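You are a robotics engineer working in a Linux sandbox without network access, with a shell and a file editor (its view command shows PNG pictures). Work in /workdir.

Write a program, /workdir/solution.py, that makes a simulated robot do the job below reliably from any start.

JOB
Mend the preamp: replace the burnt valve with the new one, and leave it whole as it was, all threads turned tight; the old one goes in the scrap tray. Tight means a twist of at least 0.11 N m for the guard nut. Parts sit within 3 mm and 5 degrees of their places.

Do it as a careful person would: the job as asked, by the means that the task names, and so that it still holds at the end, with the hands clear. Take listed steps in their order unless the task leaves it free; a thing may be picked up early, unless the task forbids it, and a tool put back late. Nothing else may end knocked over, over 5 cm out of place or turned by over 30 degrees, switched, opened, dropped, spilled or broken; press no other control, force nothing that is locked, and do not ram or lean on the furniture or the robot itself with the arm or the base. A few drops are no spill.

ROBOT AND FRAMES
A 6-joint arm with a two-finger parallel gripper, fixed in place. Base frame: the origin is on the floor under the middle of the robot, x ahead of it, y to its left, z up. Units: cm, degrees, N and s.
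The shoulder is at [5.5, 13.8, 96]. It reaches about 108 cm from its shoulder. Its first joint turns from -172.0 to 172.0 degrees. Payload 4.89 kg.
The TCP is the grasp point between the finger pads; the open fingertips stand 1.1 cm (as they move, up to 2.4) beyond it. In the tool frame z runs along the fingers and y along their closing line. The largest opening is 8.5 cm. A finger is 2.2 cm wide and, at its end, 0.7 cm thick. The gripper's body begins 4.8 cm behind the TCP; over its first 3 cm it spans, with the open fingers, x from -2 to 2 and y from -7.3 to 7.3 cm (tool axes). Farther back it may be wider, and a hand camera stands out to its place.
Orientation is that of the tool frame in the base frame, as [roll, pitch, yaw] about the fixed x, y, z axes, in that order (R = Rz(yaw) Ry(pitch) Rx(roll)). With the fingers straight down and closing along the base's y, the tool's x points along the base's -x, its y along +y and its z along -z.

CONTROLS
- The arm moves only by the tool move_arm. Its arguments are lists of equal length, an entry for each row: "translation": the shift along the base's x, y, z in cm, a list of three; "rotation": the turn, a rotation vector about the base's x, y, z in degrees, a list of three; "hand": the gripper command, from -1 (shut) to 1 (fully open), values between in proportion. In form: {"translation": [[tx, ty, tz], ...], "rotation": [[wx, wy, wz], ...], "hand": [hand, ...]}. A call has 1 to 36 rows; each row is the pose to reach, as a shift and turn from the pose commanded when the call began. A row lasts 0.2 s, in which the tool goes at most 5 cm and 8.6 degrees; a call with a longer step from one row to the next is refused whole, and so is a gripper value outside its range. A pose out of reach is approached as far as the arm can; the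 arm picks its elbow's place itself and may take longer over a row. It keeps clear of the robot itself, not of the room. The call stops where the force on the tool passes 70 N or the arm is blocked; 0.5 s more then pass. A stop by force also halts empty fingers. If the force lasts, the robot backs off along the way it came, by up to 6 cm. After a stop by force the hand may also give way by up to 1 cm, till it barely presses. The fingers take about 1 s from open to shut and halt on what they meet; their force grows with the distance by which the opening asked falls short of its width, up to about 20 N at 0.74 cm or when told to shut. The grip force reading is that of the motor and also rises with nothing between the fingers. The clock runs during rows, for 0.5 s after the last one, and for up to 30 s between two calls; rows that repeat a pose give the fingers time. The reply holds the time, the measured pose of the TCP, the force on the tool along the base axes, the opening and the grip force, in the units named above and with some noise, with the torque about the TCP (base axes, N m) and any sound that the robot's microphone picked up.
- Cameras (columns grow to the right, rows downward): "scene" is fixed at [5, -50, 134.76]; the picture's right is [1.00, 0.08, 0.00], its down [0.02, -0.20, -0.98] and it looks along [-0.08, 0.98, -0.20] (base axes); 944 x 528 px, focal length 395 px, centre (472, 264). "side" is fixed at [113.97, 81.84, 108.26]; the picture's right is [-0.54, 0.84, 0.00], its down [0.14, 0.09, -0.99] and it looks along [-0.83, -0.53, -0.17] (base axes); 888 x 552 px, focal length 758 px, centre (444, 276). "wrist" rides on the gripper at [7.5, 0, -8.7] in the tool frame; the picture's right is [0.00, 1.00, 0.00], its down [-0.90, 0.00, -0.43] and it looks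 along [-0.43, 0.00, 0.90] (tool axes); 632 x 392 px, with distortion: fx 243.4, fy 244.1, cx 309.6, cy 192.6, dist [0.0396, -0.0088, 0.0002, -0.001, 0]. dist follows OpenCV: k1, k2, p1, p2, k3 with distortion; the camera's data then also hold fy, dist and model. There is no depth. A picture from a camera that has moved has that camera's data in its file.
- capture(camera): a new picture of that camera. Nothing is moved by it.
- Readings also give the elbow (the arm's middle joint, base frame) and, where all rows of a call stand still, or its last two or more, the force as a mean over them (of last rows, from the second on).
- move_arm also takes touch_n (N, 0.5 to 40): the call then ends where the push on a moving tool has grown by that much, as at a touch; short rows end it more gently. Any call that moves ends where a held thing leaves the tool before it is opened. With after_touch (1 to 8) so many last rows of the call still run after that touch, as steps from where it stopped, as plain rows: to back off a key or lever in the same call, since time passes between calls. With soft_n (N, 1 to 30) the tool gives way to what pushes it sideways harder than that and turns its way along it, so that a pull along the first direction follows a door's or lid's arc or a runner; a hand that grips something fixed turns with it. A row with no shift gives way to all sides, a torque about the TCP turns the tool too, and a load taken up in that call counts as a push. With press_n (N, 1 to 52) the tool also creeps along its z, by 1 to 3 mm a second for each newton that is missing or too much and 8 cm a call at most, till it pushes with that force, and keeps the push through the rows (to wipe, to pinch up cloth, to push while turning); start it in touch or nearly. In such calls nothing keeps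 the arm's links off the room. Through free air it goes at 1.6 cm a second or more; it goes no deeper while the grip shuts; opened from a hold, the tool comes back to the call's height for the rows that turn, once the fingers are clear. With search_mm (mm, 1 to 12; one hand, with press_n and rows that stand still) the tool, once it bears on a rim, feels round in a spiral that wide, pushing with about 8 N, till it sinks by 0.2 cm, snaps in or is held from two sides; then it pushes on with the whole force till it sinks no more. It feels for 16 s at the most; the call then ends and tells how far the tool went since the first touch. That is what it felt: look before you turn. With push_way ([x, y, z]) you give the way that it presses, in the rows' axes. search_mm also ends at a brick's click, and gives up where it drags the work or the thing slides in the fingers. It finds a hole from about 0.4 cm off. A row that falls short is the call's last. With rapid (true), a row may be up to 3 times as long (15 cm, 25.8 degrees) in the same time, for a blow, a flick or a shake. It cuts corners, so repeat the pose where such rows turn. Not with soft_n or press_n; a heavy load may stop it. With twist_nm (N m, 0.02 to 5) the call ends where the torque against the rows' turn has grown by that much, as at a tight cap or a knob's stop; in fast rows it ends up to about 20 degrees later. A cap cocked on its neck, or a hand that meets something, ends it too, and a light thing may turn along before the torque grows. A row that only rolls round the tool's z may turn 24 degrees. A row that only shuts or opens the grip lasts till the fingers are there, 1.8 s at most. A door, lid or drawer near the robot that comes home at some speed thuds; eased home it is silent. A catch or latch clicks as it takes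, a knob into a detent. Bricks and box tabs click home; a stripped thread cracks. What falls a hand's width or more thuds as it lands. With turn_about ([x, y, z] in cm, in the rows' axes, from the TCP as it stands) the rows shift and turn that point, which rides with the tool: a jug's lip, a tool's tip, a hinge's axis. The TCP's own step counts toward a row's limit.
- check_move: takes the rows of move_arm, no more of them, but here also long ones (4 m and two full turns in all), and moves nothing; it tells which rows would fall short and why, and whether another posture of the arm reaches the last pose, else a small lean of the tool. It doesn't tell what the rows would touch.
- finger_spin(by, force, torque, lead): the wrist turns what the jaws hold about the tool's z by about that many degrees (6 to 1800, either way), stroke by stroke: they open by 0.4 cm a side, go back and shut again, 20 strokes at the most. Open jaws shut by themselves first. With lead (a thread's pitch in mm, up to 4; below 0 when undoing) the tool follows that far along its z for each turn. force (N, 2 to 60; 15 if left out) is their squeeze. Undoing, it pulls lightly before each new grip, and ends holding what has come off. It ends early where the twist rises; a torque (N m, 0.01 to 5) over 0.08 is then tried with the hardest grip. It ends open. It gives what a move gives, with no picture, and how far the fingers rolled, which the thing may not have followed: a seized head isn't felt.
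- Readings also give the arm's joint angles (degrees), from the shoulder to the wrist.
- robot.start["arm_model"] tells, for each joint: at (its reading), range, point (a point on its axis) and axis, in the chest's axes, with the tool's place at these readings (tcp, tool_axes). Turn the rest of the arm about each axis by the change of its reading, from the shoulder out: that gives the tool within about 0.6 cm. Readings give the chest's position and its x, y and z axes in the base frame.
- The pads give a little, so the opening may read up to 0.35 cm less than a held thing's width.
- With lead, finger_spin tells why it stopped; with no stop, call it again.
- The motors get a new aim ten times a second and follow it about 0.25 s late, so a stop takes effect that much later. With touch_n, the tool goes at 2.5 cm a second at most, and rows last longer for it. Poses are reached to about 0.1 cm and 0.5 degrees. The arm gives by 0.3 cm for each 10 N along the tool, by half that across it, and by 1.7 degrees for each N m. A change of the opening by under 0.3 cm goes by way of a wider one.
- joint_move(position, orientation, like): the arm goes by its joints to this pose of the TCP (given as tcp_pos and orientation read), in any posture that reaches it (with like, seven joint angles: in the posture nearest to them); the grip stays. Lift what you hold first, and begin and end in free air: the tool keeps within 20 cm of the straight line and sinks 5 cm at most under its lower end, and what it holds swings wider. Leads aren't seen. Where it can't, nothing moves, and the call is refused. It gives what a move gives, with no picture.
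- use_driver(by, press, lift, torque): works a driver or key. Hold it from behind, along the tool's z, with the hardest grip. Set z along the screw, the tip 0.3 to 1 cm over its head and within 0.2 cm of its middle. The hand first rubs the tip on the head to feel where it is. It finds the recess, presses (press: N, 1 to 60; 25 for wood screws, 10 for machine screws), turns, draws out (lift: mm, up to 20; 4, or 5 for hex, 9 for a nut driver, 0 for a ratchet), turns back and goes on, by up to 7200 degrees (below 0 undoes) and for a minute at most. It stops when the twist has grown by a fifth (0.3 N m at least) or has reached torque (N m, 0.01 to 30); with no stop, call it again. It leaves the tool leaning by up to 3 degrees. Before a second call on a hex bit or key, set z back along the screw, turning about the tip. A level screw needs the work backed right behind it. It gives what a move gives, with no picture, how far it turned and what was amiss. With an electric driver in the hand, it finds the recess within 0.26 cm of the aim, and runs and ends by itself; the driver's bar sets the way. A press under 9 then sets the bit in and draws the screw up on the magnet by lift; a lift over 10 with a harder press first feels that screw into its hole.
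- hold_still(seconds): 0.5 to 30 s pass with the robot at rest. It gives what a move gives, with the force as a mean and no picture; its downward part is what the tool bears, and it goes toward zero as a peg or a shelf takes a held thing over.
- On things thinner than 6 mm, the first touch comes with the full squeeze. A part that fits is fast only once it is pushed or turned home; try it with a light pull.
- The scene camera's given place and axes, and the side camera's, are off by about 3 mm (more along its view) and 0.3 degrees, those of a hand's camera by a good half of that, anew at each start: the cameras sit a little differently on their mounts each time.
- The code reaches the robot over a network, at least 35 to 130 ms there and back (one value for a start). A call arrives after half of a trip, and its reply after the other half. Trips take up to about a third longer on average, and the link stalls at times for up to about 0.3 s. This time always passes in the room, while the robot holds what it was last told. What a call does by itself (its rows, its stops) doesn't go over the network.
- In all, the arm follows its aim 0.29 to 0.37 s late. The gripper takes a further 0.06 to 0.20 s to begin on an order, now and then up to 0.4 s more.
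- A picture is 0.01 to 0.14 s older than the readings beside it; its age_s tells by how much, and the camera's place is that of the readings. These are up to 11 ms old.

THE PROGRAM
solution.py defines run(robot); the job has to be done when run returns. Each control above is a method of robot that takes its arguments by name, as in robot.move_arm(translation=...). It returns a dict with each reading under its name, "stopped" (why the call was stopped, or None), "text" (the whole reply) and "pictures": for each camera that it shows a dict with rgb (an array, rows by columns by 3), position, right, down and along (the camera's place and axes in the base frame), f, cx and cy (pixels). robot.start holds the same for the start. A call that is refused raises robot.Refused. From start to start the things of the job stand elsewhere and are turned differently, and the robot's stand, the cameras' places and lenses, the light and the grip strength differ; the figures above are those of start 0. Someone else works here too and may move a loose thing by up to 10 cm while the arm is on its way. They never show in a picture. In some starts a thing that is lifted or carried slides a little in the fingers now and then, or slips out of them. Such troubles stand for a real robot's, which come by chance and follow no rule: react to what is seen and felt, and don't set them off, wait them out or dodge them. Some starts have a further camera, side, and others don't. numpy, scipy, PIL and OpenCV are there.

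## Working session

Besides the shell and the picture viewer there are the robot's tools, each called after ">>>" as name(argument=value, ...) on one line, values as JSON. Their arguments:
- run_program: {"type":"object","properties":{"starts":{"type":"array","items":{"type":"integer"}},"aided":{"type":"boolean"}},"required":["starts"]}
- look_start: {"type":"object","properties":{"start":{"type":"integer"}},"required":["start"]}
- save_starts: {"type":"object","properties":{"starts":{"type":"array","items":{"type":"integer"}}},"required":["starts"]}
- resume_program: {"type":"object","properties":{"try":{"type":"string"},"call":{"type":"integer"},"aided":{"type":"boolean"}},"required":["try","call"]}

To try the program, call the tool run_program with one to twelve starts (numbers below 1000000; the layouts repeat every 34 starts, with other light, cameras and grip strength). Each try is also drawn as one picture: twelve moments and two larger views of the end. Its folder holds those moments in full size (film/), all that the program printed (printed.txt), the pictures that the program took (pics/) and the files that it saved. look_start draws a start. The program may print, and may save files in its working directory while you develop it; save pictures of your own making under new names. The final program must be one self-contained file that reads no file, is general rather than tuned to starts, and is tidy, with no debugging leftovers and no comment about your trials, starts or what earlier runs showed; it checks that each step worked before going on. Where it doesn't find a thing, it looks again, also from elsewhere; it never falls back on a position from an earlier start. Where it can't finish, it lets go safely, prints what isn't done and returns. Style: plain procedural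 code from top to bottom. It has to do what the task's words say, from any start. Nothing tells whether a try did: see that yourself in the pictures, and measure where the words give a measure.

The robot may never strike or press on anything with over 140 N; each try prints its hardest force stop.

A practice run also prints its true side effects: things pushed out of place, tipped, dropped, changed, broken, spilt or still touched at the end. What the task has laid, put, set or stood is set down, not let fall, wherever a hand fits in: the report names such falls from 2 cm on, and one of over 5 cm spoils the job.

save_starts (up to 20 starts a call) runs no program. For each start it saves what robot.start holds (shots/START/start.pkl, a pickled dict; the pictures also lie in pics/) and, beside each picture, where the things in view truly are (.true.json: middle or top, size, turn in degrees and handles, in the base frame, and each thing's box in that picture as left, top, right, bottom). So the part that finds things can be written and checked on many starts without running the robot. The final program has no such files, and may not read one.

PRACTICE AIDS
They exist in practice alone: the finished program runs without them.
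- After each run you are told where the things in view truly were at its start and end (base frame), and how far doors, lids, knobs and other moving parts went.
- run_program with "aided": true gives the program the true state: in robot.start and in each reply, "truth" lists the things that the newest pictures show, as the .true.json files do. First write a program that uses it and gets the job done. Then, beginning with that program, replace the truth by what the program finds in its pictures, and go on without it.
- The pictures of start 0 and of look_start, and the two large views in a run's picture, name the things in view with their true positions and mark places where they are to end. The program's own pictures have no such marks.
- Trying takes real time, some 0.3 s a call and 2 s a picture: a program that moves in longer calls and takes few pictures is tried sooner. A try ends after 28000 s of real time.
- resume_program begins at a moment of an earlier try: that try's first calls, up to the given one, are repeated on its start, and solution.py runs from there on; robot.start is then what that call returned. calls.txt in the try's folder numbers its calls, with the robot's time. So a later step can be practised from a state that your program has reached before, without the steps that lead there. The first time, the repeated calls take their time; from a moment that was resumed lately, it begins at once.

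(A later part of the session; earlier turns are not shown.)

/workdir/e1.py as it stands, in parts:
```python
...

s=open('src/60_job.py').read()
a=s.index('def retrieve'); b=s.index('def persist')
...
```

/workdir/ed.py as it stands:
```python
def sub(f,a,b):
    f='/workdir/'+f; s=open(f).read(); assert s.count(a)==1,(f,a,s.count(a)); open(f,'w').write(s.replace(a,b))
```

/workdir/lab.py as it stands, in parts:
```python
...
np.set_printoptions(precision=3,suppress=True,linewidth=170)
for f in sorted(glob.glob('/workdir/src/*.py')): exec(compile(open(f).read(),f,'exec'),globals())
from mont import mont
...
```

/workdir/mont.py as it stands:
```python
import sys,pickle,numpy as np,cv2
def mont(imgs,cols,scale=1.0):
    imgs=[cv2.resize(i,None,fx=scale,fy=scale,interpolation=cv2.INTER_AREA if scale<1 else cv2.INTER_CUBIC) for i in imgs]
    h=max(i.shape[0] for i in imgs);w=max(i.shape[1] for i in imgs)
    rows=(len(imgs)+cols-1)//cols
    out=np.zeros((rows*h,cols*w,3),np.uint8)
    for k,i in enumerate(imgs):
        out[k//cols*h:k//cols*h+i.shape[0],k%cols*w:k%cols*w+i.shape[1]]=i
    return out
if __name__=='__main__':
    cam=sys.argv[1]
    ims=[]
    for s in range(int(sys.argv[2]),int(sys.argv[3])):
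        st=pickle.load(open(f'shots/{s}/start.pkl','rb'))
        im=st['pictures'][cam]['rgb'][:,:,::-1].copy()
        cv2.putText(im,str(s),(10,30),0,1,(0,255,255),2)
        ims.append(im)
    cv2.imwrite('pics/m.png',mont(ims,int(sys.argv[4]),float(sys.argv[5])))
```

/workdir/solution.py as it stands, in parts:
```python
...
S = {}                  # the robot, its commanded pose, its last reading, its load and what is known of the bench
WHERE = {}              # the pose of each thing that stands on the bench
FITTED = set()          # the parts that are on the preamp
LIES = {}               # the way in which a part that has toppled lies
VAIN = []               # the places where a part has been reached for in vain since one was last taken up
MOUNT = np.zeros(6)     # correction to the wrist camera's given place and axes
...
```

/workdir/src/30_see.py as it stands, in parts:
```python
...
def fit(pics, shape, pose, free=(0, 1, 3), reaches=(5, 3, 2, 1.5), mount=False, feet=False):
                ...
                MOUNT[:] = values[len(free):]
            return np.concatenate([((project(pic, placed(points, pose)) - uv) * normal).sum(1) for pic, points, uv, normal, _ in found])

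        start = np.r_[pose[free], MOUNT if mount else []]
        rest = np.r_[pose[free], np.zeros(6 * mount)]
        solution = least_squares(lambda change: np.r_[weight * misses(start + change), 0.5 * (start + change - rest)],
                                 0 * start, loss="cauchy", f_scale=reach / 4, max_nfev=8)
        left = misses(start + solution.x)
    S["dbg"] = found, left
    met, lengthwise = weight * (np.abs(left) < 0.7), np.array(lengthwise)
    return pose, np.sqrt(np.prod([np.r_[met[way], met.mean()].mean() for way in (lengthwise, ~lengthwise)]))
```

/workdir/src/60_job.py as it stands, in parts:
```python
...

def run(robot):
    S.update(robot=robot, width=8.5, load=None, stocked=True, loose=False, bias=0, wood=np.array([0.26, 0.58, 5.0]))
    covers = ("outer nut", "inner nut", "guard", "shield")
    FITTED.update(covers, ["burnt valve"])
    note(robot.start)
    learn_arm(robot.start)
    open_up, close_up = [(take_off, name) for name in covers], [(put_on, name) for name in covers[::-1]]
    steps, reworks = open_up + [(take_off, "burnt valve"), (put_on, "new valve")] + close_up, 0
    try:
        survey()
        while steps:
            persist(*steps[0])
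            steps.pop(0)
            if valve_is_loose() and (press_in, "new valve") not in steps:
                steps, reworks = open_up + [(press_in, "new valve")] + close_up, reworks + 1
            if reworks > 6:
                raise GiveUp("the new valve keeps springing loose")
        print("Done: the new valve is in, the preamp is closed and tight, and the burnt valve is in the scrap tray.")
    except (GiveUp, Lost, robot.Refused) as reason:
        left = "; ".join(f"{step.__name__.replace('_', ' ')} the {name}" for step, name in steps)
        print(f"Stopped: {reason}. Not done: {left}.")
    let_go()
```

```bash
cd /workdir && cat > e48.py <<'E'
from ed import sub
sub('src/30_see.py','''    S["dbg"] = found, left
''','')
sub('lab.py','''exec(compile(open(f).read(),f,'exec'),globals())''','''exec(compile(open(f).read().replace('    met, lengthwise = weight','    S["dbg"] = found, left; met, lengthwise = weight'),f,'exec'),globals())''')
sub('src/60_job.py','''def run(robot):
    S.update(''','''def run(robot):
    for record in (S, WHERE, FITTED, LIES, VAIN):
        record.clear()
    MOUNT[:] = 0
    S.update(''')
sub('src/60_job.py','''    except (GiveUp, Lost, robot.Refused) as reason:''','''    except (GiveUp, Lost, robot.Refused, ValueError, cv2.error) as reason:''')
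E
python3 e48.py; cat > fin.sh <<'E'
cd /workdir; python3 - <<'P'
import glob,re
t='\n\n\n'.join(open(f).read().strip('\n') for f in sorted(glob.glob('src/*.py')))+'\n'
open('solution.py','w').write(t)
P
python3 -m py_compile solution.py; cp solution.py final_solution.bak
E
chmod +x fin.sh; ./fin.sh; wc solution.py; python3 -m pyflakes solution.py 2>&1 | head; python3 - <<'E'
import ast,re
t=open('/workdir/solution.py').read(); m=ast.parse(t)
names=[n.name for n in m.body if isinstance(n,(ast.FunctionDef,ast.ClassDef))]+[x.id for n in m.body if isinstance(n,ast.Assign) for tg in n.targets for x in ast.walk(tg) if isinstance(x,ast.Name)]+['lru_cache','permutations','product','least_squares','Rotation']
print('unused',[n for n in names if len(re.findall(r'\b'+n+r'\b',t))<2])
print('keys',{k:len(re.findall(r'"%s"|\b%s='%(k,k),t)) for k in set(re.findall(r'S\["(.*?)"\]',t)) if len(re.findall(r'"%s"|\b%s='%(k,k),t))<3})
print(max(map(len,t.split('\n'))), re.findall(r'truth|open\(|pickle|dbg|print\(.*',t))
E
```

```text
 1537  9422 69614 solution.py
python3.13: No module named pyflakes
unused ['run']
keys {'span': 2, 'chassis': 2}
137 ['print("Done: the new valve is in, the preamp is closed and tight, and the burnt valve is in the scrap tray.")', 'print(f"Stopped: {reason}. Not done: {left}.")']
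```

>>> run_program(starts=[20,21,22,23,24,25,26,27,28,29,30,31])

```text
start 20: the program ran to its end; ended at 1493 s after 455 calls; force stops 0; side effects: none; picture: runs/046_start20/film.png
truly, at the start (base frame, cm): valve preamp middle [68.7, 52.1, 81.6], turned -34.0 degrees; valve shield middle [71.8, 50.5, 82.8], turned -34.0 degrees; valve guard middle [71.8, 50.5, 83.2], turned -34.0 degrees; new valve middle [84.7, 39.2, 79.2], turned -11.0 degrees; guard nut middle [68.8, 52.5, 87.1], turned -34.0 degrees; guard nut middle [74.8, 48.5, 87.1], turned -34.0 degrees; scrap top [61.6, 69.6, 76.4], turned -35.0 degrees
truly, at the end (base frame, cm): valve preamp middle [68.6, 52.0, 81.6], turned -35.0 degrees; valve shield middle [71.8, 50.3, 82.8], turned -37.0 degrees; valve guard middle [71.7, 50.3, 83.2], turned -35.0 degrees; new valve middle [71.7, 50.3, 82.7], turned -12.0 degrees; guard nut middle [68.8, 52.3, 87.1], turned -57.0 degrees; guard nut middle [74.6, 48.2, 87.1], turned -49.0 degrees; burnt valve middle [61.4, 69.7, 79.0], turned -34.0 degrees; scrap top [61.6, 69.6, 76.4], turned -35.0 degrees; valve holder middle [85.1, 41.4, 76.6], turned -11.0 degrees; scrap tray middle [61.6, 69.6, 77.1], turned -35.0 degrees; tool drawer middle [80.9, 50.5, 62.3], slid to 0.0 (shut 0.0, open 32.0); pliers middle [77.6, 81.3, 76.8], turned -17.0 degrees
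truly, parts that move: tool drawer slides from 0 (shut) to 320 (open) mm: 0 at the start, 0 to 0 on the way, 0 at the end
Done: the new valve is in, the preamp is closed and tight, and the burnt valve is in the scrap tray.

start 21: the program ran to its end; ended at 1496 s after 440 calls; force stops 0; side effects: none; picture: runs/046_start21/film.png
truly, at the start (base frame, cm): valve preamp middle [61.2, 53.5, 81.6], turned -60.0 degrees; valve shield middle [63.3, 50.6, 82.8], turned -60.0 degrees; valve guard middle [63.3, 50.6, 83.2], turned -60.0 degrees; new valve middle [78.4, 41.4, 79.2], turned -59.0 degrees; guard nut middle [61.5, 53.8, 87.1], turned -60.0 degrees; guard nut middle [65.2, 47.5, 87.1], turned -60.0 degrees; scrap top [78.7, 61.6, 76.4], turned 51.0 degrees
truly, at the end (base frame, cm): valve preamp middle [61.2, 53.4, 81.6], turned -60.0 degrees; valve shield middle [63.3, 50.6, 82.8], turned -60.0 degrees; valve guard middle [63.3, 50.5, 83.2], turned -60.0 degrees; new valve middle [63.3, 50.6, 82.7], turned -59.0 degrees; guard nut middle [61.5, 53.7, 87.1], turned -90.0 degrees; guard nut middle [65.1, 47.5, 87.1], turned -76.0 degrees; burnt valve middle [77.8, 60.7, 79.0], turned -120.0 degrees; scrap top [78.7, 61.6, 76.4], turned 51.0 degrees; valve holder middle [80.3, 42.6, 76.6], turned -59.0 degrees; scrap tray middle [78.7, 61.6, 77.1], turned 51.0 degrees; tool drawer middle [73.9, 50.6, 62.3], slid to 0.0 (shut 0.0, open 32.0); pliers middle [70.5, 81.3, 76.8], turned -17.0 degrees
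truly, parts that move: tool drawer slides from 0 (shut) to 320 (open) mm: 0 at the start, 0 to 0 on the way, 0 at the end; heat knob turns from 0 (shut) to 270 (open) degrees: 0 at the start, 0 to 0 on the way, 0 at the end; cleaning cupboard door turns from 0 (shut) to 100 (open) degrees: 0 at the start, 0 to 0 on the way, 0 at the end; lead drawer slides from 0 (shut) to 320 (open) mm: 0 at the start, 0 to 0 on the way, 0 at the end
Done: the new valve is in, the preamp is closed and tight, and the burnt valve is in the scrap tray.

start 22: the program ran to its end; ended at 1669 s after 522 calls; force stops 0; side effects: none; picture: runs/046_start22/film.png
truly, at the start (base frame, cm): valve preamp middle [73.7, 34.8, 81.6], turned -55.0 degrees; valve shield middle [76.0, 32.1, 82.8], turned -55.0 degrees; valve guard middle [76.0, 32.1, 83.2], turned -55.0 degrees; new valve middle [86.6, 41.8, 79.2], turned -64.0 degrees; guard nut middle [74.0, 35.1, 87.1], turned -55.0 degrees; guard nut middle [78.1, 29.2, 87.1], turned -55.0 degrees; scrap top [75.7, 57.0, 76.4], turned 177.0 degrees
truly, at the end (base frame, cm): valve preamp middle [73.7, 34.7, 81.6], turned -55.0 degrees; valve shield middle [76.0, 32.2, 82.8], turned -55.0 degrees; valve guard middle [76.0, 32.2, 83.2], turned -55.0 degrees; new valve middle [76.0, 32.1, 82.7], turned -92.0 degrees; guard nut middle [73.9, 35.1, 87.1], turned -77.0 degrees; guard nut middle [78.1, 29.2, 87.1], turned -121.0 degrees; burnt valve middle [75.7, 57.0, 79.0], turned -55.0 degrees; scrap top [75.7, 57.0, 76.4], turned 177.0 degrees; valve holder middle [88.6, 42.8, 76.6], turned -64.0 degrees; scrap tray middle [75.7, 57.0, 77.1], turned 177.0 degrees; tool drawer middle [80.9, 43.5, 62.3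], slid to 0.0 (shut 0.0, open 32.0)
truly, parts that move: tool drawer slides from 0 (shut) to 320 (open) mm: 0 at the start, 0 to 0 on the way, 0 at the end; heat knob turns from 0 (shut) to 270 (open) degrees: 0 at the start, 0 to 0 on the way, 0 at the end
Done: the new valve is in, the preamp is closed and tight, and the burnt valve is in the scrap tray.

start 23: the program ran to its end; ended at 1398 s after 457 calls; force stops 0; side effects: none; picture: runs/046_start23/film.png
truly, at the start (base frame, cm): valve preamp middle [76.5, 36.7, 81.6], turned -53.0 degrees; valve shield middle [78.9, 34.2, 82.8], turned -53.0 degrees; valve guard middle [78.9, 34.2, 83.2], turned -53.0 degrees; new valve middle [88.4, 20.9, 79.2], turned -19.0 degrees; guard nut middle [76.7, 37.0, 87.1], turned -53.0 degrees; guard nut middle [81.0, 31.3, 87.1], turned -53.0 degrees; scrap top [62.8, 50.7, 76.4], turned -21.0 degrees
truly, at the end (base frame, cm): valve preamp middle [76.5, 36.7, 81.6], turned -54.0 degrees; valve shield middle [78.8, 34.1, 82.8], turned -53.0 degrees; valve guard middle [78.9, 34.0, 83.2], turned -53.0 degrees; new valve middle [78.9, 34.1, 82.7], turned -19.0 degrees; guard nut middle [76.7, 37.0, 87.1], turned 138.0 degrees; guard nut middle [81.0, 31.2, 87.1], turned -34.0 degrees; burnt valve middle [62.7, 50.6, 79.0], turned -54.0 degrees; scrap top [62.8, 50.7, 76.4], turned -21.0 degrees; valve holder middle [89.1, 22.9, 76.6], turned -19.0 degrees; scrap tray middle [62.8, 50.7, 77.1], turned -21.0 degrees; tool drawer middle [84.5, 32.9, 62.3], slid to 0.0 (shut 0.0, open 32.0); pliers middle [81.2, 63.6, 76.8], turned -17.0 degrees; open pedal shell middle [102.2, 59.1, 77.8], turned -69.0 degrees
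truly, parts that move: tool drawer slides from 0 (shut) to 320 (open) mm: 0 at the start, 0 to 0 on the way, 0 at the end; heat knob turns from 0 (shut) to 270 (open) degrees: 0 at the start, 0 to 0 on the way, 0 at the end; cleaning cupboard door turns from 0 (shut) to 100 (open) degrees: 0 at the start, 0 to 0 on the way, 0 at the end
Done: the new valve is in, the preamp is closed and tight, and the burnt valve is in the scrap tray.

start 24: the program ran to its end; ended at 1707 s after 540 calls; force stops 0; side effects: none; picture: runs/046_start24/film.png
truly, at the start (base frame, cm): valve preamp middle [81.5, 42.7, 81.6], turned -39.0 degrees; valve shield middle [84.5, 40.8, 82.8], turned -39.0 degrees; valve guard middle [84.5, 40.8, 83.2], turned -39.0 degrees; new valve middle [85.6, 24.2, 79.2], turned -22.0 degrees; guard nut middle [81.7, 43.1, 87.1], turned -39.0 degrees; guard nut middle [87.3, 38.5, 87.1], turned -39.0 degrees; scrap top [71.3, 60.5, 76.4], turned -46.0 degrees
truly, at the end (base frame, cm): valve preamp middle [81.5, 42.6, 81.6], turned -40.0 degrees; valve shield middle [84.3, 40.6, 82.8], turned -40.0 degrees; valve guard middle [84.4, 40.5, 83.2], turned -41.0 degrees; new valve middle [84.4, 40.6, 82.7], turned -24.0 degrees; guard nut middle [81.6, 42.9, 87.1], turned 114.0 degrees; guard nut middle [87.1, 38.3, 87.1], turned -49.0 degrees; burnt valve middle [71.2, 60.8, 79.0], turned -54.0 degrees; scrap top [71.3, 60.5, 76.4], turned -46.0 degrees; valve holder middle [86.4, 26.3, 76.6], turned -22.0 degrees; scrap tray middle [71.3, 60.5, 77.1], turned -46.0 degrees; pliers middle [84.7, 67.1, 76.8], turned -17.0 degrees; tool drawer middle [88.0, 36.4, 62.3], slid to 0.0 (shut 0.0, open 32.0); open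 pedal shell middle [105.7, 62.6, 77.8], turned -69.0 degrees
truly, parts that move: tool drawer slides from 0 (shut) to 320 (open) mm: 0 at the start, 0 to 0 on the way, 0 at the end; cleaning cupboard door turns from 0 (shut) to 100 (open) degrees: 0 at the start, 0 to 0 on the way, 0 at the end
Done: the new valve is in, the preamp is closed and tight, and the burnt valve is in the scrap tray.

start 25: the program ran to its end; ended at 1363 s after 380 calls; force stops 0; side effects: none; picture: runs/046_start25/film.png
truly, at the start (base frame, cm): valve preamp middle [69.0, 50.0, 81.6], turned -17.0 degrees; valve shield middle [72.4, 49.3, 82.8], turned -17.0 degrees; valve guard middle [72.4, 49.3, 83.2], turned -17.0 degrees; new valve middle [80.8, 37.9, 79.2], turned -42.0 degrees; guard nut middle [69.0, 50.4, 87.1], turned -17.0 degrees; guard nut middle [75.8, 48.3, 87.1], turned -17.0 degrees; scrap top [54.7, 65.8, 76.4], turned -62.0 degrees
truly, at the end (base frame, cm): valve preamp middle [68.9, 50.0, 81.6], turned -17.0 degrees; valve shield middle [72.3, 49.3, 82.8], turned -17.0 degrees; valve guard middle [72.4, 49.4, 83.2], turned -17.0 degrees; new valve middle [72.4, 49.3, 82.7], turned -43.0 degrees; guard nut middle [69.0, 50.4, 87.1], turned -30.0 degrees; guard nut middle [75.8, 48.2, 87.1], turned -39.0 degrees; burnt valve middle [54.6, 65.7, 79.0], turned -17.0 degrees; scrap top [54.7, 65.8, 76.4], turned -62.0 degrees; valve holder middle [82.3, 39.5, 76.6], turned -42.0 degrees; scrap tray middle [54.7, 65.8, 77.1], turned -62.0 degrees; pliers middle [74.1, 77.7, 76.8], turned -17.0 degrees; open pedal shell middle [95.1, 73.2, 77.8], turned -69.0 degrees; tool drawer middle [77.4, 47.0, 62.3], slid to 0.0 (shut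 0.0, open 32.0); pedal circuit board middle [107.1, 64.7, 77.0], turned -41.0 degrees
truly, parts that move: tool drawer slides from 0 (shut) to 320 (open) mm: 0 at the start, 0 to 0 on the way, 0 at the end; heat knob turns from 0 (shut) to 270 (open) degrees: 0 at the start, 0 to 0 on the way, 0 at the end; cleaning cupboard door turns from 0 (shut) to 100 (open) degrees: 0 at the start, 0 to 0 on the way, 0 at the end
Done: the new valve is in, the preamp is closed and tight, and the burnt valve is in the scrap tray.

start 26: the program ran to its end; ended at 879 s after 236 calls; force stops 0; side effects: none; picture: runs/046_start26/film.png
truly, at the start (base frame, cm): valve preamp middle [72.6, 41.4, 81.6], turned -20.0 degrees; valve shield middle [76.0, 40.6, 82.8], turned -20.0 degrees; valve guard middle [76.0, 40.6, 83.2], turned -20.0 degrees; new valve middle [83.4, 30.5, 79.2], turned -66.0 degrees; guard nut middle [72.6, 41.8, 87.1], turned -20.0 degrees; guard nut middle [79.4, 39.3, 87.1], turned -20.0 degrees; scrap top [63.8, 58.5, 76.4], turned -67.0 degrees
truly, at the end (base frame, cm): valve preamp middle [72.6, 41.4, 81.6], turned -20.0 degrees; valve shield middle [75.9, 40.4, 82.9], turned -18.0 degrees; valve guard middle [75.5, 40.2, 84.0], turned -25.0 degrees; new valve middle [83.4, 30.5, 79.2], turned -66.0 degrees; guard nut middle [69.5, 30.0, 76.6], turned -123.0 degrees; guard nut middle [53.9, 47.5, 76.6], turned 124.0 degrees; scrap top [63.8, 58.5, 76.4], turned -67.0 degrees
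truly, parts that move: tool drawer slides from 0 (shut) to 320 (open) mm: 0 at the start, 0 to 0 on the way, 0 at the end; heat knob turns from 0 (shut) to 270 (open) degrees: 0 at the start, 0 to 0 on the way, 0 at the end; cleaning cupboard door turns from 0 (shut) to 100 (open) degrees: 0 at the start, 0 to 0 on the way, 0 at the end
Stopped: the guard was not found after it fell. Not done: take off the guard; take off the shield; take off the burnt valve; put on the new valve; put on the shield; put on the guard; put on the inner nut; put on the outer nut.

start 27: the program ran to its end; ended at 1543 s after 443 calls; force stops 0; side effects: none; picture: runs/046_start27/film.png
truly, at the start (base frame, cm): valve preamp middle [75.2, 40.5, 81.6], turned -82.0 degrees; valve shield middle [76.0, 37.1, 82.8], turned -82.0 degrees; valve guard middle [76.0, 37.1, 83.2], turned -82.0 degrees; new valve middle [92.8, 37.4, 79.2], turned -43.0 degrees; guard nut middle [75.5, 40.7, 87.1], turned -82.0 degrees; guard nut middle [76.5, 33.6, 87.1], turned -82.0 degrees; scrap top [63.1, 59.4, 76.4], turned -81.0 degrees
truly, at the end (base frame, cm): valve preamp middle [75.1, 40.5, 81.6], turned -82.0 degrees; valve shield middle [76.0, 37.1, 82.8], turned -83.0 degrees; valve guard middle [76.0, 37.0, 83.2], turned -82.0 degrees; new valve middle [76.0, 37.1, 82.7], turned 18.0 degrees; guard nut middle [75.5, 40.7, 87.1], turned -99.0 degrees; guard nut middle [76.5, 33.5, 87.1], turned 106.0 degrees; burnt valve middle [63.1, 59.3, 79.0], turned -82.0 degrees; scrap top [63.1, 59.4, 76.4], turned -81.0 degrees; valve holder middle [94.3, 38.9, 76.6], turned -43.0 degrees; scrap tray middle [63.1, 59.4, 77.1], turned -81.0 degrees; tool drawer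 middle [84.5, 39.9, 62.3], slid to 0.0 (shut 0.0, open 32.0)
truly, parts that move: tool drawer slides from 0 (shut) to 320 (open) mm: 0 at the start, 0 to 0 on the way, 0 at the end
Done: the new valve is in, the preamp is closed and tight, and the burnt valve is in the scrap tray.

start 28: the program ran to its end; ended at 1466 s after 461 calls; force stops 0; side effects: none; picture: runs/046_start28/film.png
truly, at the start (base frame, cm): valve preamp middle [75.4, 48.5, 81.6], turned -60.0 degrees; valve shield middle [77.5, 45.6, 82.8], turned -60.0 degrees; valve guard middle [77.5, 45.6, 83.2], turned -60.0 degrees; new valve middle [86.1, 36.3, 79.2], turned -62.0 degrees; guard nut middle [75.7, 48.7, 87.1], turned -60.0 degrees; guard nut middle [79.3, 42.5, 87.1], turned -60.0 degrees; scrap top [67.0, 67.1, 76.4], turned -61.0 degrees
truly, at the end (base frame, cm): valve preamp middle [75.3, 48.4, 81.6], turned -60.0 degrees; valve shield middle [77.4, 45.5, 82.8], turned -62.0 degrees; valve guard middle [77.5, 45.6, 83.2], turned -59.0 degrees; new valve middle [77.5, 45.6, 82.7], turned -62.0 degrees; guard nut middle [75.6, 48.7, 87.1], turned -101.0 degrees; guard nut middle [79.3, 42.5, 87.1], turned -99.0 degrees; burnt valve middle [66.8, 67.0, 79.0], turned -74.0 degrees; scrap top [67.0, 67.1, 76.4], turned -61.0 degrees; valve holder middle [88.1, 37.3, 76.6], turned -62.0 degrees; scrap tray middle [67.0, 67.1, 77.1], turned -61.0 degrees; tool drawer middle [84.5, 47.0, 62.3], slid to 0.0 (shut 0.0, open 32.0); pliers middle [81.2, 77.7, 76.8], turned -17.0 degrees
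truly, parts that move: tool drawer slides from 0 (shut) to 320 (open) mm: 0 at the start, 0 to 0 on the way, 0 at the end; cleaning cupboard door turns from 0 (shut) to 100 (open) degrees: 0 at the start, 0 to 0 on the way, 0 at the end
Done: the new valve is in, the preamp is closed and tight, and the burnt valve is in the scrap tray.

start 29: the program ran to its end; ended at 1410 s after 394 calls; force stops 0; side effects: none; picture: runs/046_start29/film.png
truly, at the start (base frame, cm): valve preamp middle [69.7, 41.8, 81.6], turned -71.0 degrees; valve shield middle [71.2, 38.6, 82.8], turned -71.0 degrees; valve guard middle [71.2, 38.6, 83.2], turned -71.0 degrees; new valve middle [85.8, 36.4, 79.2], turned -49.0 degrees; guard nut middle [70.1, 42.0, 87.1], turned -71.0 degrees; guard nut middle [72.4, 35.2, 87.1], turned -71.0 degrees; scrap top [60.6, 64.7, 76.4], turned -37.0 degrees; scrap tray middle [60.6, 64.7, 77.1], turned -37.0 degrees
truly, at the end (base frame, cm): valve preamp middle [69.7, 41.7, 81.6], turned -72.0 degrees; valve shield middle [71.2, 38.5, 82.8], turned -72.0 degrees; valve guard middle [71.2, 38.5, 83.2], turned -72.0 degrees; new valve middle [71.2, 38.5, 82.7], turned -49.0 degrees; guard nut middle [70.1, 42.0, 87.1], turned -114.0 degrees; guard nut middle [72.3, 35.1, 87.1], turned -92.0 degrees; burnt valve middle [60.6, 64.6, 79.0], turned -71.0 degrees; scrap top [60.6, 64.7, 76.4], turned -37.0 degrees; valve holder middle [87.5, 37.9, 76.6], turned -49.0 degrees; scrap tray middle [60.6, 64.7, 77.1], turned -37.0 degrees; tool drawer middle [77.4, 39.9, 62.3], slid to 0.0 (shut 0.0, open 32.0); pliers middle [74.1, 70.7, 76.8], turned -17.0 degrees
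truly, parts that move: tool drawer slides from 0 (shut) to 320 (open) mm: 0 at the start, 0 to 0 on the way, 0 at the end; cleaning cupboard door turns from 0 (shut) to 100 (open) degrees: 0 at the start, 0 to 0 on the way, 0 at the end
Done: the new valve is in, the preamp is closed and tight, and the burnt valve is in the scrap tray.

start 30: the program ran to its end; ended at 1471 s after 464 calls; force stops 0; side effects: none; picture: runs/046_start30/film.png
truly, at the start (base frame, cm): valve preamp middle [66.7, 54.6, 81.6], turned -39.0 degrees; valve shield middle [69.7, 52.7, 82.8], turned -39.0 degrees; valve guard middle [69.7, 52.7, 83.2], turned -39.0 degrees; new valve middle [65.4, 34.6, 79.2], turned -55.0 degrees; guard nut middle [66.9, 55.0, 87.1], turned -39.0 degrees; guard nut middle [72.5, 50.5, 87.1], turned -39.0 degrees; scrap top [49.3, 66.5, 76.4], turned -58.0 degrees
truly, at the end (base frame, cm): valve preamp middle [66.7, 54.6, 81.6], turned -39.0 degrees; valve shield middle [69.8, 52.7, 82.8], turned -54.0 degrees; valve guard middle [69.8, 52.8, 83.2], turned -39.0 degrees; new valve middle [69.7, 52.7, 82.7], turned -54.0 degrees; guard nut middle [66.9, 55.0, 87.1], turned -57.0 degrees; guard nut middle [72.5, 50.5, 87.1], turned -62.0 degrees; burnt valve middle [49.2, 66.5, 79.0], turned -39.0 degrees; scrap top [49.3, 66.5, 76.4], turned -58.0 degrees; valve holder middle [67.2, 35.9, 76.6], turned -55.0 degrees; open pedal shell middle [88.0, 73.2, 77.8], turned -69.0 degrees; pliers middle [67.0, 77.7, 76.8], turned -17.0 degrees; scrap tray middle [49.3, 66.5, 77.1], turned -58.0 degrees; pedal circuit board middle [100.1, 64.7, 77.0], turned -41.0 degrees; tool drawer middle [70.3, 47.0, 62.3], slid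 to 0.0 (shut 0.0, open 32.0)
truly, parts that move: tool drawer slides from 0 (shut) to 320 (open) mm: 0 at the start, 0 to 0 on the way, 0 at the end; heat knob turns from 0 (shut) to 270 (open) degrees: 0 at the start, 0 to 0 on the way, 0 at the end; cleaning cupboard door turns from 0 (shut) to 100 (open) degrees: 0 at the start, 0 to 0 on the way, 0 at the end
Done: the new valve is in, the preamp is closed and tight, and the burnt valve is in the scrap tray.

start 31: the program ran to its end; ended at 1503 s after 436 calls; force stops 0; side effects: none; picture: runs/046_start31/film.png
truly, at the start (base frame, cm): valve preamp middle [70.4, 51.6, 81.6], turned -13.0 degrees; valve shield middle [73.9, 51.3, 82.8], turned -13.0 degrees; valve guard middle [73.9, 51.3, 83.2], turned -13.0 degrees; new valve middle [69.6, 31.5, 79.2], turned -63.0 degrees; guard nut middle [70.4, 52.1, 87.1], turned -13.0 degrees; guard nut middle [77.4, 50.4, 87.1], turned -13.0 degrees; scrap top [53.5, 59.5, 76.4], turned -38.0 degrees; scrap tray middle [53.5, 59.5, 77.1], turned -38.0 degrees
truly, at the end (base frame, cm): valve preamp middle [70.4, 51.7, 81.6], turned -13.0 degrees; valve shield middle [73.9, 51.3, 82.8], turned -14.0 degrees; valve guard middle [73.9, 51.3, 83.2], turned -13.0 degrees; new valve middle [73.9, 51.3, 82.7], turned -63.0 degrees; guard nut middle [70.4, 52.1, 87.1], turned -33.0 degrees; guard nut middle [77.4, 50.5, 87.1], turned -37.0 degrees; burnt valve middle [53.5, 59.4, 79.0], turned -13.0 degrees; scrap top [53.5, 59.5, 76.4], turned -38.0 degrees; valve holder middle [71.6, 32.5, 76.6], turned -63.0 degrees; open pedal shell middle [91.5, 69.7, 77.8], turned -69.0 degrees; scrap tray middle [53.5, 59.5, 77.1],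 turned -38.0 degrees; pliers middle [70.5, 74.2, 76.8], turned -17.0 degrees; pedal circuit board middle [103.6, 61.2, 77.0], turned -41.0 degrees; tool drawer middle [73.9, 43.5, 62.3], slid to 0.0 (shut 0.0, open 32.0)
truly, parts that move: tool drawer slides from 0 (shut) to 320 (open) mm: 0 at the start, 0 to 0 on the way, 0 at the end; cleaning cupboard door turns from 0 (shut) to 100 (open) degrees: 0 at the start, 0 to 0 on the way, 0 at the end; heat knob turns from 0 (shut) to 270 (open) degrees: 0 at the start, 0 to 0 on the way, 0 at the end
Done: the new valve is in, the preamp is closed and tight, and the burnt valve is in the scrap tray.
```

```bash
cd /workdir; rm -rf src_046; cp -r src src_046; cp solution.py solution_046.bak; ls runs/046_start26 runs/046_start26/pics | head -60; grep -n "" runs/046_start26/calls.txt | sed -n 95,150p | cut -c1-260
```

```text
runs/046_start26:
calls.txt
film
film.png
pics
printed.txt
solution.py

runs/046_start26/pics:
000_scene.json
000_scene.png
000_side.json
000_side.png
000_wrist.json
000_wrist.png
003_wrist.json
003_wrist.png
006_wrist.json
006_wrist.png
008_wrist.json
008_wrist.png
011_wrist.json
011_wrist.png
013_wrist.json
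013_wrist.png
015_wrist.json
015_wrist.png
018_wrist.json
018_wrist.png
020_wrist.json
020_wrist.png
022_wrist.json
022_wrist.png
033_wrist.json
033_wrist.png
036_wrist.json
036_wrist.png
040_wrist.json
040_wrist.png
042_wrist.json
042_wrist.png
046_wrist.json
046_wrist.png
049_wrist.json
049_wrist.png
051_wrist.json
051_wrist.png
075_wrist.json
075_wrist.png
079_wrist.json
079_wrist.png
082_wrist.json
082_wrist.png
084_wrist.json
084_wrist.png
104_wrist.json
104_wrist.png
124_wrist.json
124_wrist.png
127_wrist.json
95:95 550.0 s move_arm
96:96 552.9 s move_arm
97:97 554.6 s move_arm
98:98 557.2 s move_arm
99:99 559.3 s move_arm
100:100 561.0 s move_arm
101:101 565.9 s move_arm
102:102 566.0 s capture
103:103 568.3 s move_arm
104:104 568.4 s capture
105:105 571.9 s move_arm
106:106 571.9 s capture
107:107 573.6 s move_arm
108:108 575.3 s move_arm
109:109 578.5 s move_arm
110:110 579.6 s move_arm
111:111 581.5 s move_arm
112:112 583.2 s move_arm
113:113 585.9 s move_arm
114:114 587.8 s move_arm
115:115 589.7 s move_arm
116:116 591.0 s move_arm
117:117 593.7 s move_arm
118:118 593.8 s capture
119:119 596.2 s move_arm
120:120 597.9 s move_arm
121:121 600.2 s move_arm
122:122 601.5 s move_arm
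123:123 603.4 s move_arm
124:124 603.5 s capture
125:125 608.9 s move_arm
126:126 608.9 s capture
127:127 615.7 s move_arm
128:128 617.6 s move_arm
129:129 617.6 s capture
130:130 621.6 s move_arm
131:131 621.6 s capture
132:132 626.5 s move_arm
133:133 626.6 s capture
134:134 632.8 s move_arm
135:135 634.7 s move_arm
136:136 634.8 s capture
137:137 638.1 s move_arm
138:138 639.6 s move_arm
139:139 644.1 s move_arm
140:140 644.2 s capture
141:141 651.5 s move_arm
142:142 652.6 s move_arm
143:143 652.6 s capture
144:144 655.5 s move_arm
145:145 660.2 s move_arm
146:146 660.2 s capture
147:147 666.4 s move_arm
148:148 666.4 s capture
149:149 669.6 s move_arm
150:150 669.6 s capture
```

View /workdir/runs/046_start26/film.png

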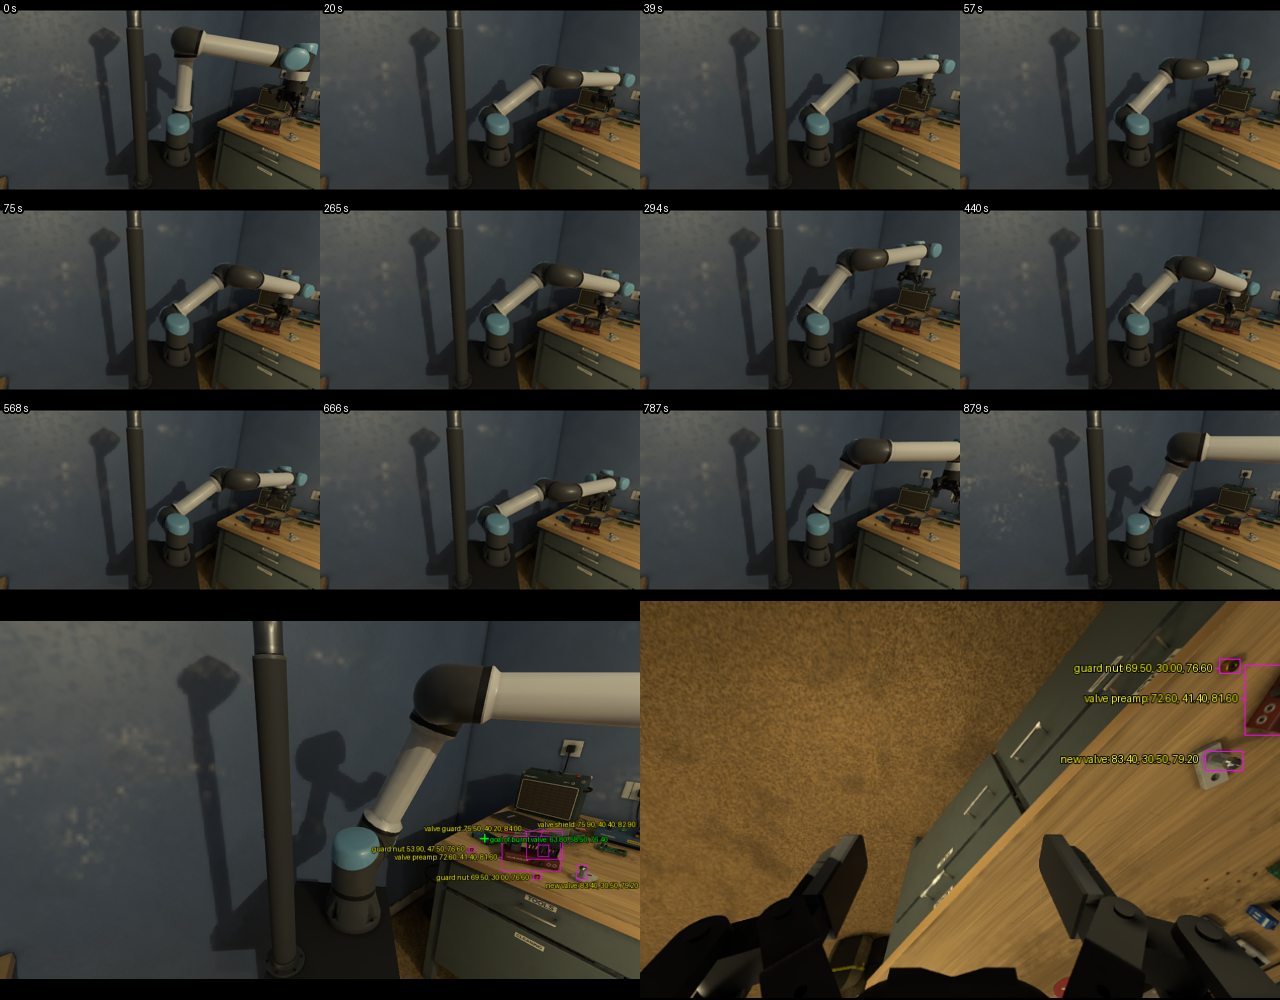

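View /workdir/runs/046_start24/film.png

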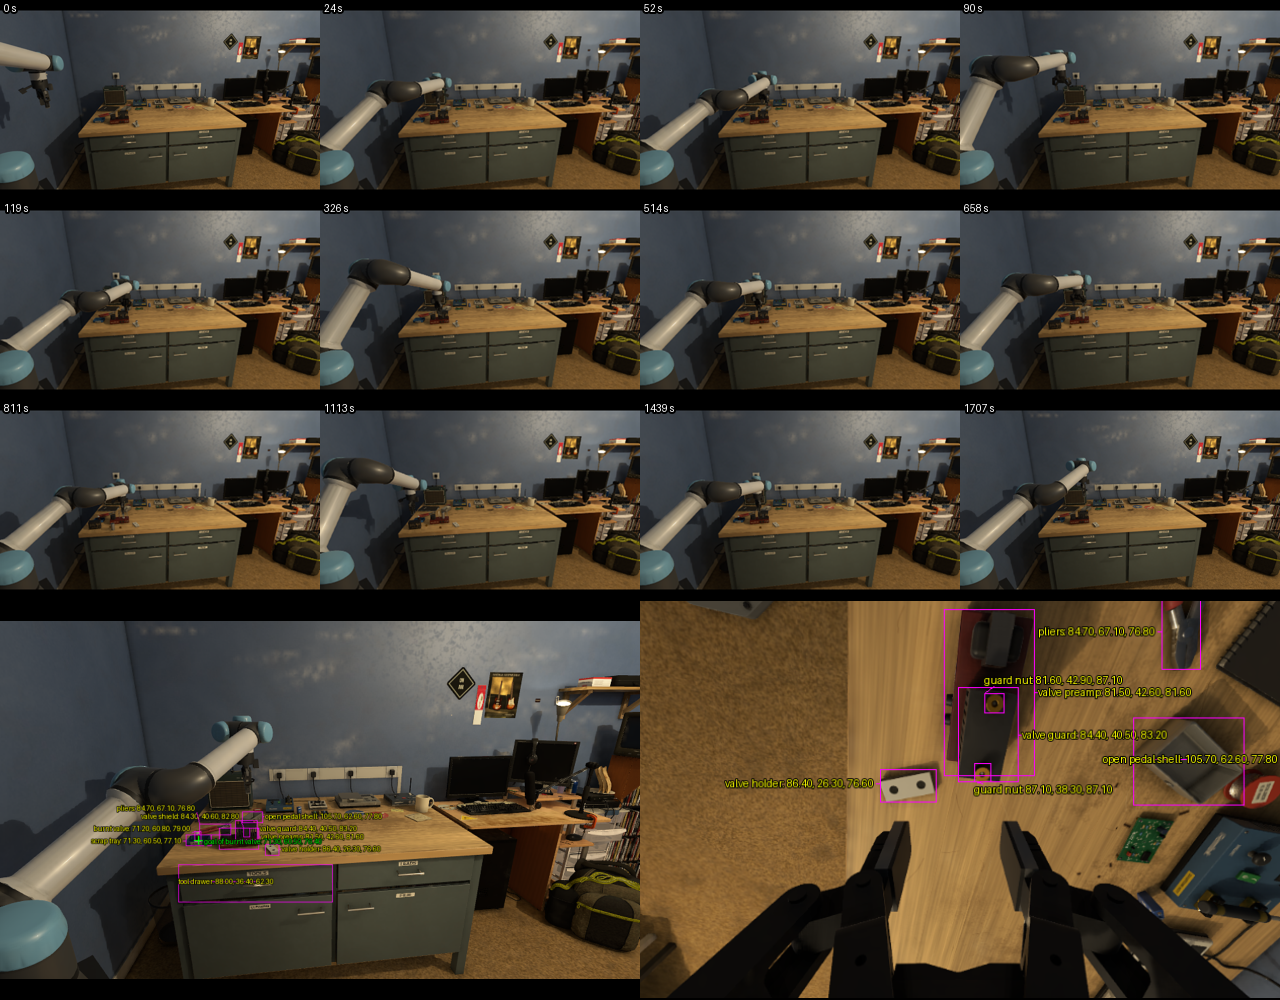

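```bash
cd /workdir && ls runs/046_start26/pics | grep png | tr '\n' ' '; cat runs/046_start26/pics/124_wrist.json; sed -n 100,124p runs/046_start26/calls.txt; cat > t48.py <<'E'
import cv2,glob,sys
from mont import mont
import numpy as np
fs=[f for f in sorted(glob.glob('runs/046_start26/pics/*wrist.png')) if 124<=int(f.split('/')[-1][:3])][:9]
ims=[]
for f in fs:
    im=(255*(cv2.imread(f)/255.)**.7).astype(np.uint8); cv2.putText(im,f[-13:-10],(5,20),0,.7,(0,255,255),2); ims.append(im)
cv2.imwrite('pics/v.png',mont(ims,3))
E
mkdir -p pics; python3 t48.py
```

```text
000_scene.png 000_side.png 000_wrist.png 003_wrist.png 006_wrist.png 008_wrist.png 011_wrist.png 013_wrist.png 015_wrist.png 018_wrist.png 020_wrist.png 022_wrist.png 033_wrist.png 036_wrist.png 040_wrist.png 042_wrist.png 046_wrist.png 049_wrist.png 051_wrist.png 075_wrist.png 079_wrist.png 082_wrist.png 084_wrist.png 104_wrist.png 124_wrist.png 127_wrist.png 129_wrist.png 141_wrist.png 148_wrist.png 150_wrist.png 153_wrist.png 155_wrist.png 157_wrist.png 161_wrist.png 165_wrist.png 168_wrist.png 171_wrist.png 174_wrist.png 176_wrist.png 180_wrist.png 183_wrist.png 186_wrist.png 188_wrist.png 191_wrist.png 194_wrist.png 197_wrist.png 200_wrist.png 202_wrist.png 205_wrist.png 208_wrist.png 212_wrist.png 214_wrist.png 216_wrist.png 219_wrist.png 222_wrist.png 226_wrist.png 229_wrist.png 232_wrist.png 235_wrist.png 238_wrist.png 240_wrist.png 242_wrist.png 246_wrist.png 249_wrist.png 252_wrist.png 255_wrist.png 258_wrist.png 261_wrist.png 264_wrist.png {"position": [62.23, 39.23, 118.64], "right": [-0.575, 0.8182, 0.0034], "down": [0.7401, 0.5183, 0.4283], "along": [0.3487, 0.2488, -0.9036], "f": 243.4, "cx": 309.6, "cy": 192.6, "fy": 244.1, "dist": [0.0396, -0.0088, 0.0002, -0.001, 0], "model": "radial", "age_s":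 0.052}100 561.0 s move_arm
101 565.9 s move_arm
102 566.0 s capture
103 568.3 s move_arm
104 568.4 s capture
105 571.9 s move_arm
106 571.9 s capture
107 573.6 s move_arm
108 575.3 s move_arm
109 578.5 s move_arm
110 579.6 s move_arm
111 581.5 s move_arm
112 583.2 s move_arm
113 585.9 s move_arm
114 587.8 s move_arm
115 589.7 s move_arm
116 591.0 s move_arm
117 593.7 s move_arm
118 593.8 s capture
119 596.2 s move_arm
120 597.9 s move_arm
121 600.2 s move_arm
122 601.5 s move_arm
123 603.4 s move_arm
124 603.5 s capture
```

View /workdir/pics/v.png

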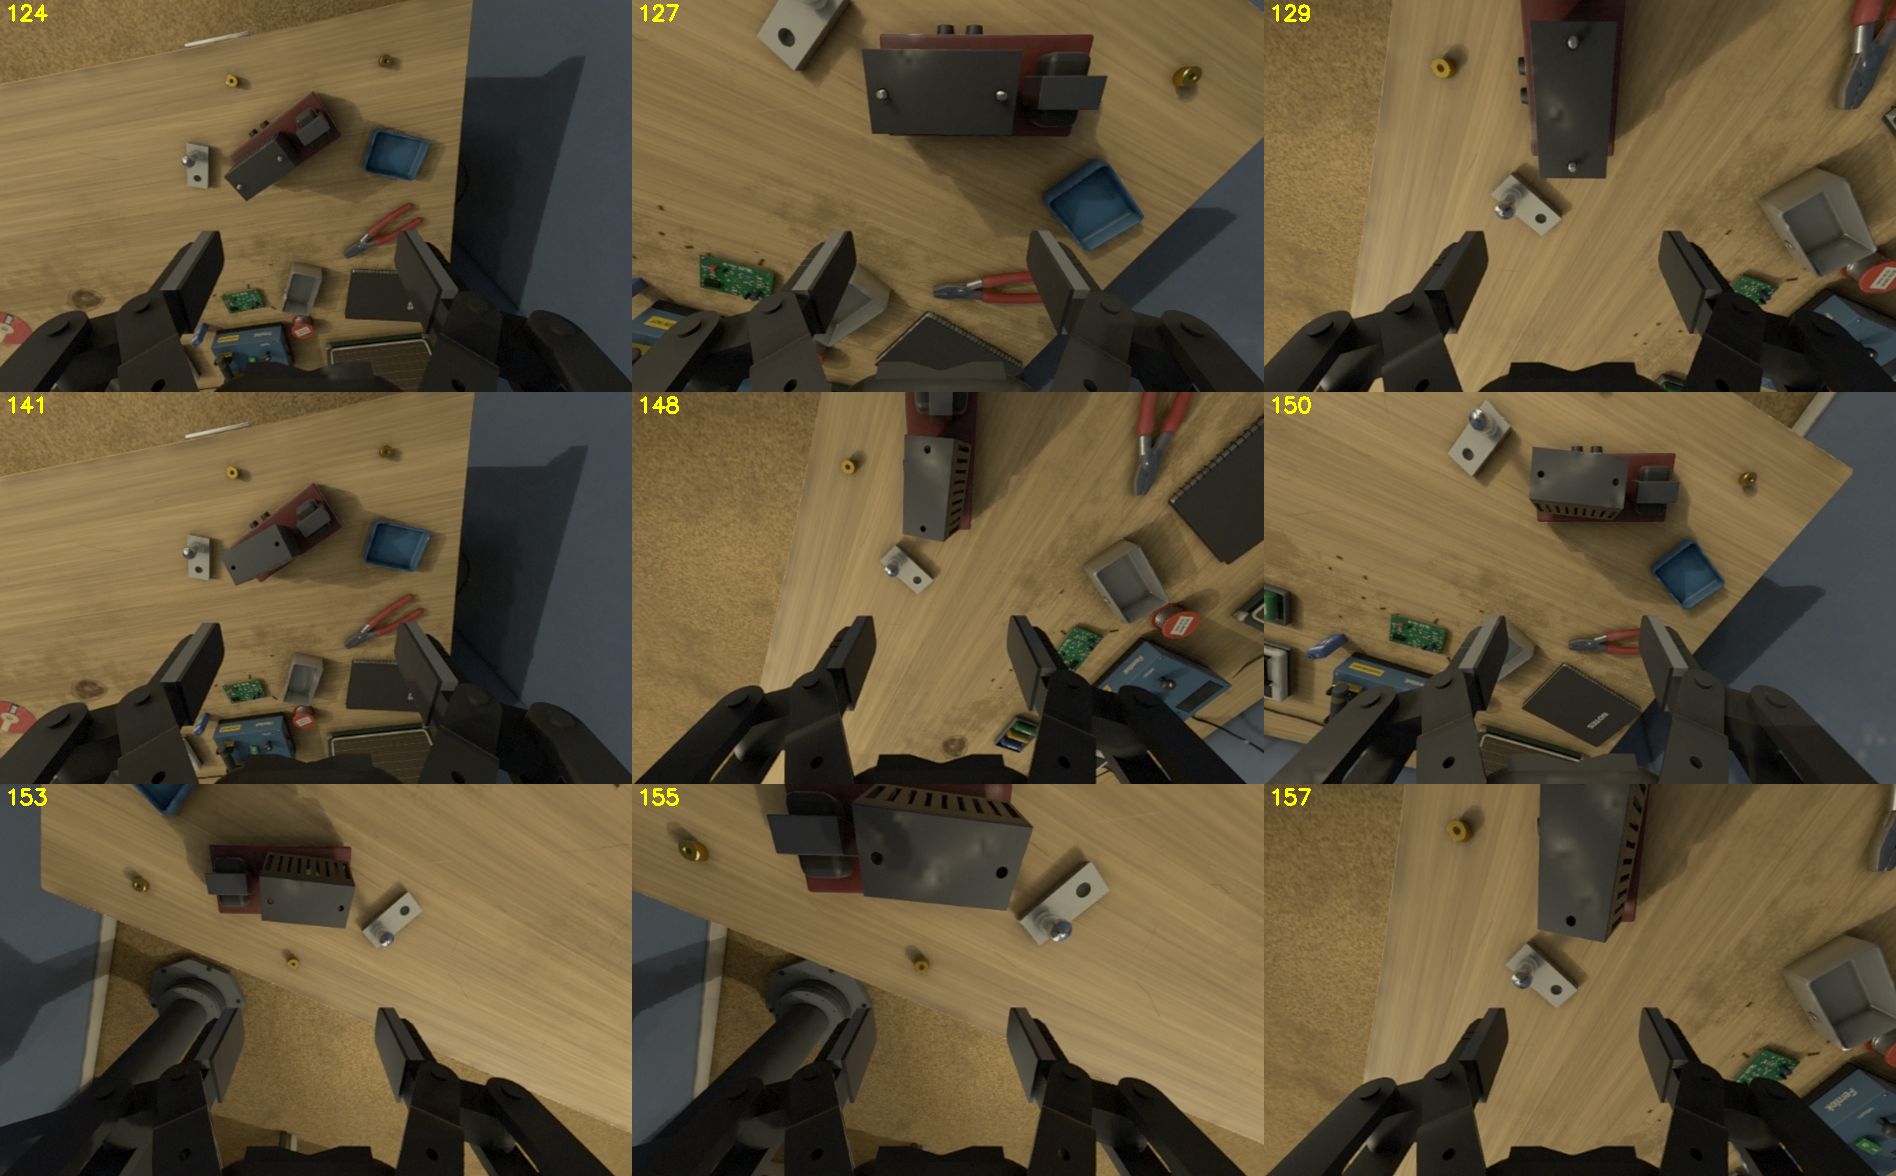

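```bash
cd /workdir && cmp solution.py solution_046.bak && wc -l solution.py src/* && cat fin.sh mk.sh && ls runs | tail -30
```

```text
  1537 solution.py
    30 src/10_head.py
   166 src/15_parts.py
   198 src/20_arm.py
   132 src/30_see.py
    84 src/35_look.py
   297 src/40_find.py
   360 src/50_hold.py
   268 src/60_job.py
  3072 total
cd /workdir; python3 - <<'P'
import glob,re
t='\n\n\n'.join(open(f).read().strip('\n') for f in sorted(glob.glob('src/*.py')))+'\n'
open('solution.py','w').write(t)
P
python3 -m py_compile solution.py; cp solution.py final_solution.bak
cd /workdir; (cat src/*.py; [ -n "$1" ] && echo "_RES=('runs/$1','$2')"; cat dev/log.py $3) > solution.py; python3 -m py_compile solution.py
044_start148
044_start149
044_start150
044_start151
044_start152
044_start153
045_start146
045_start149
045_start154
045_start155
045_start170
045_start171
045_start172
045_start173
045_start174
045_start175
045_start181
045_start185
046_start20
046_start21
046_start22
046_start23
046_start24
046_start25
046_start26
046_start27
046_start28
046_start29
046_start30
046_start31
```

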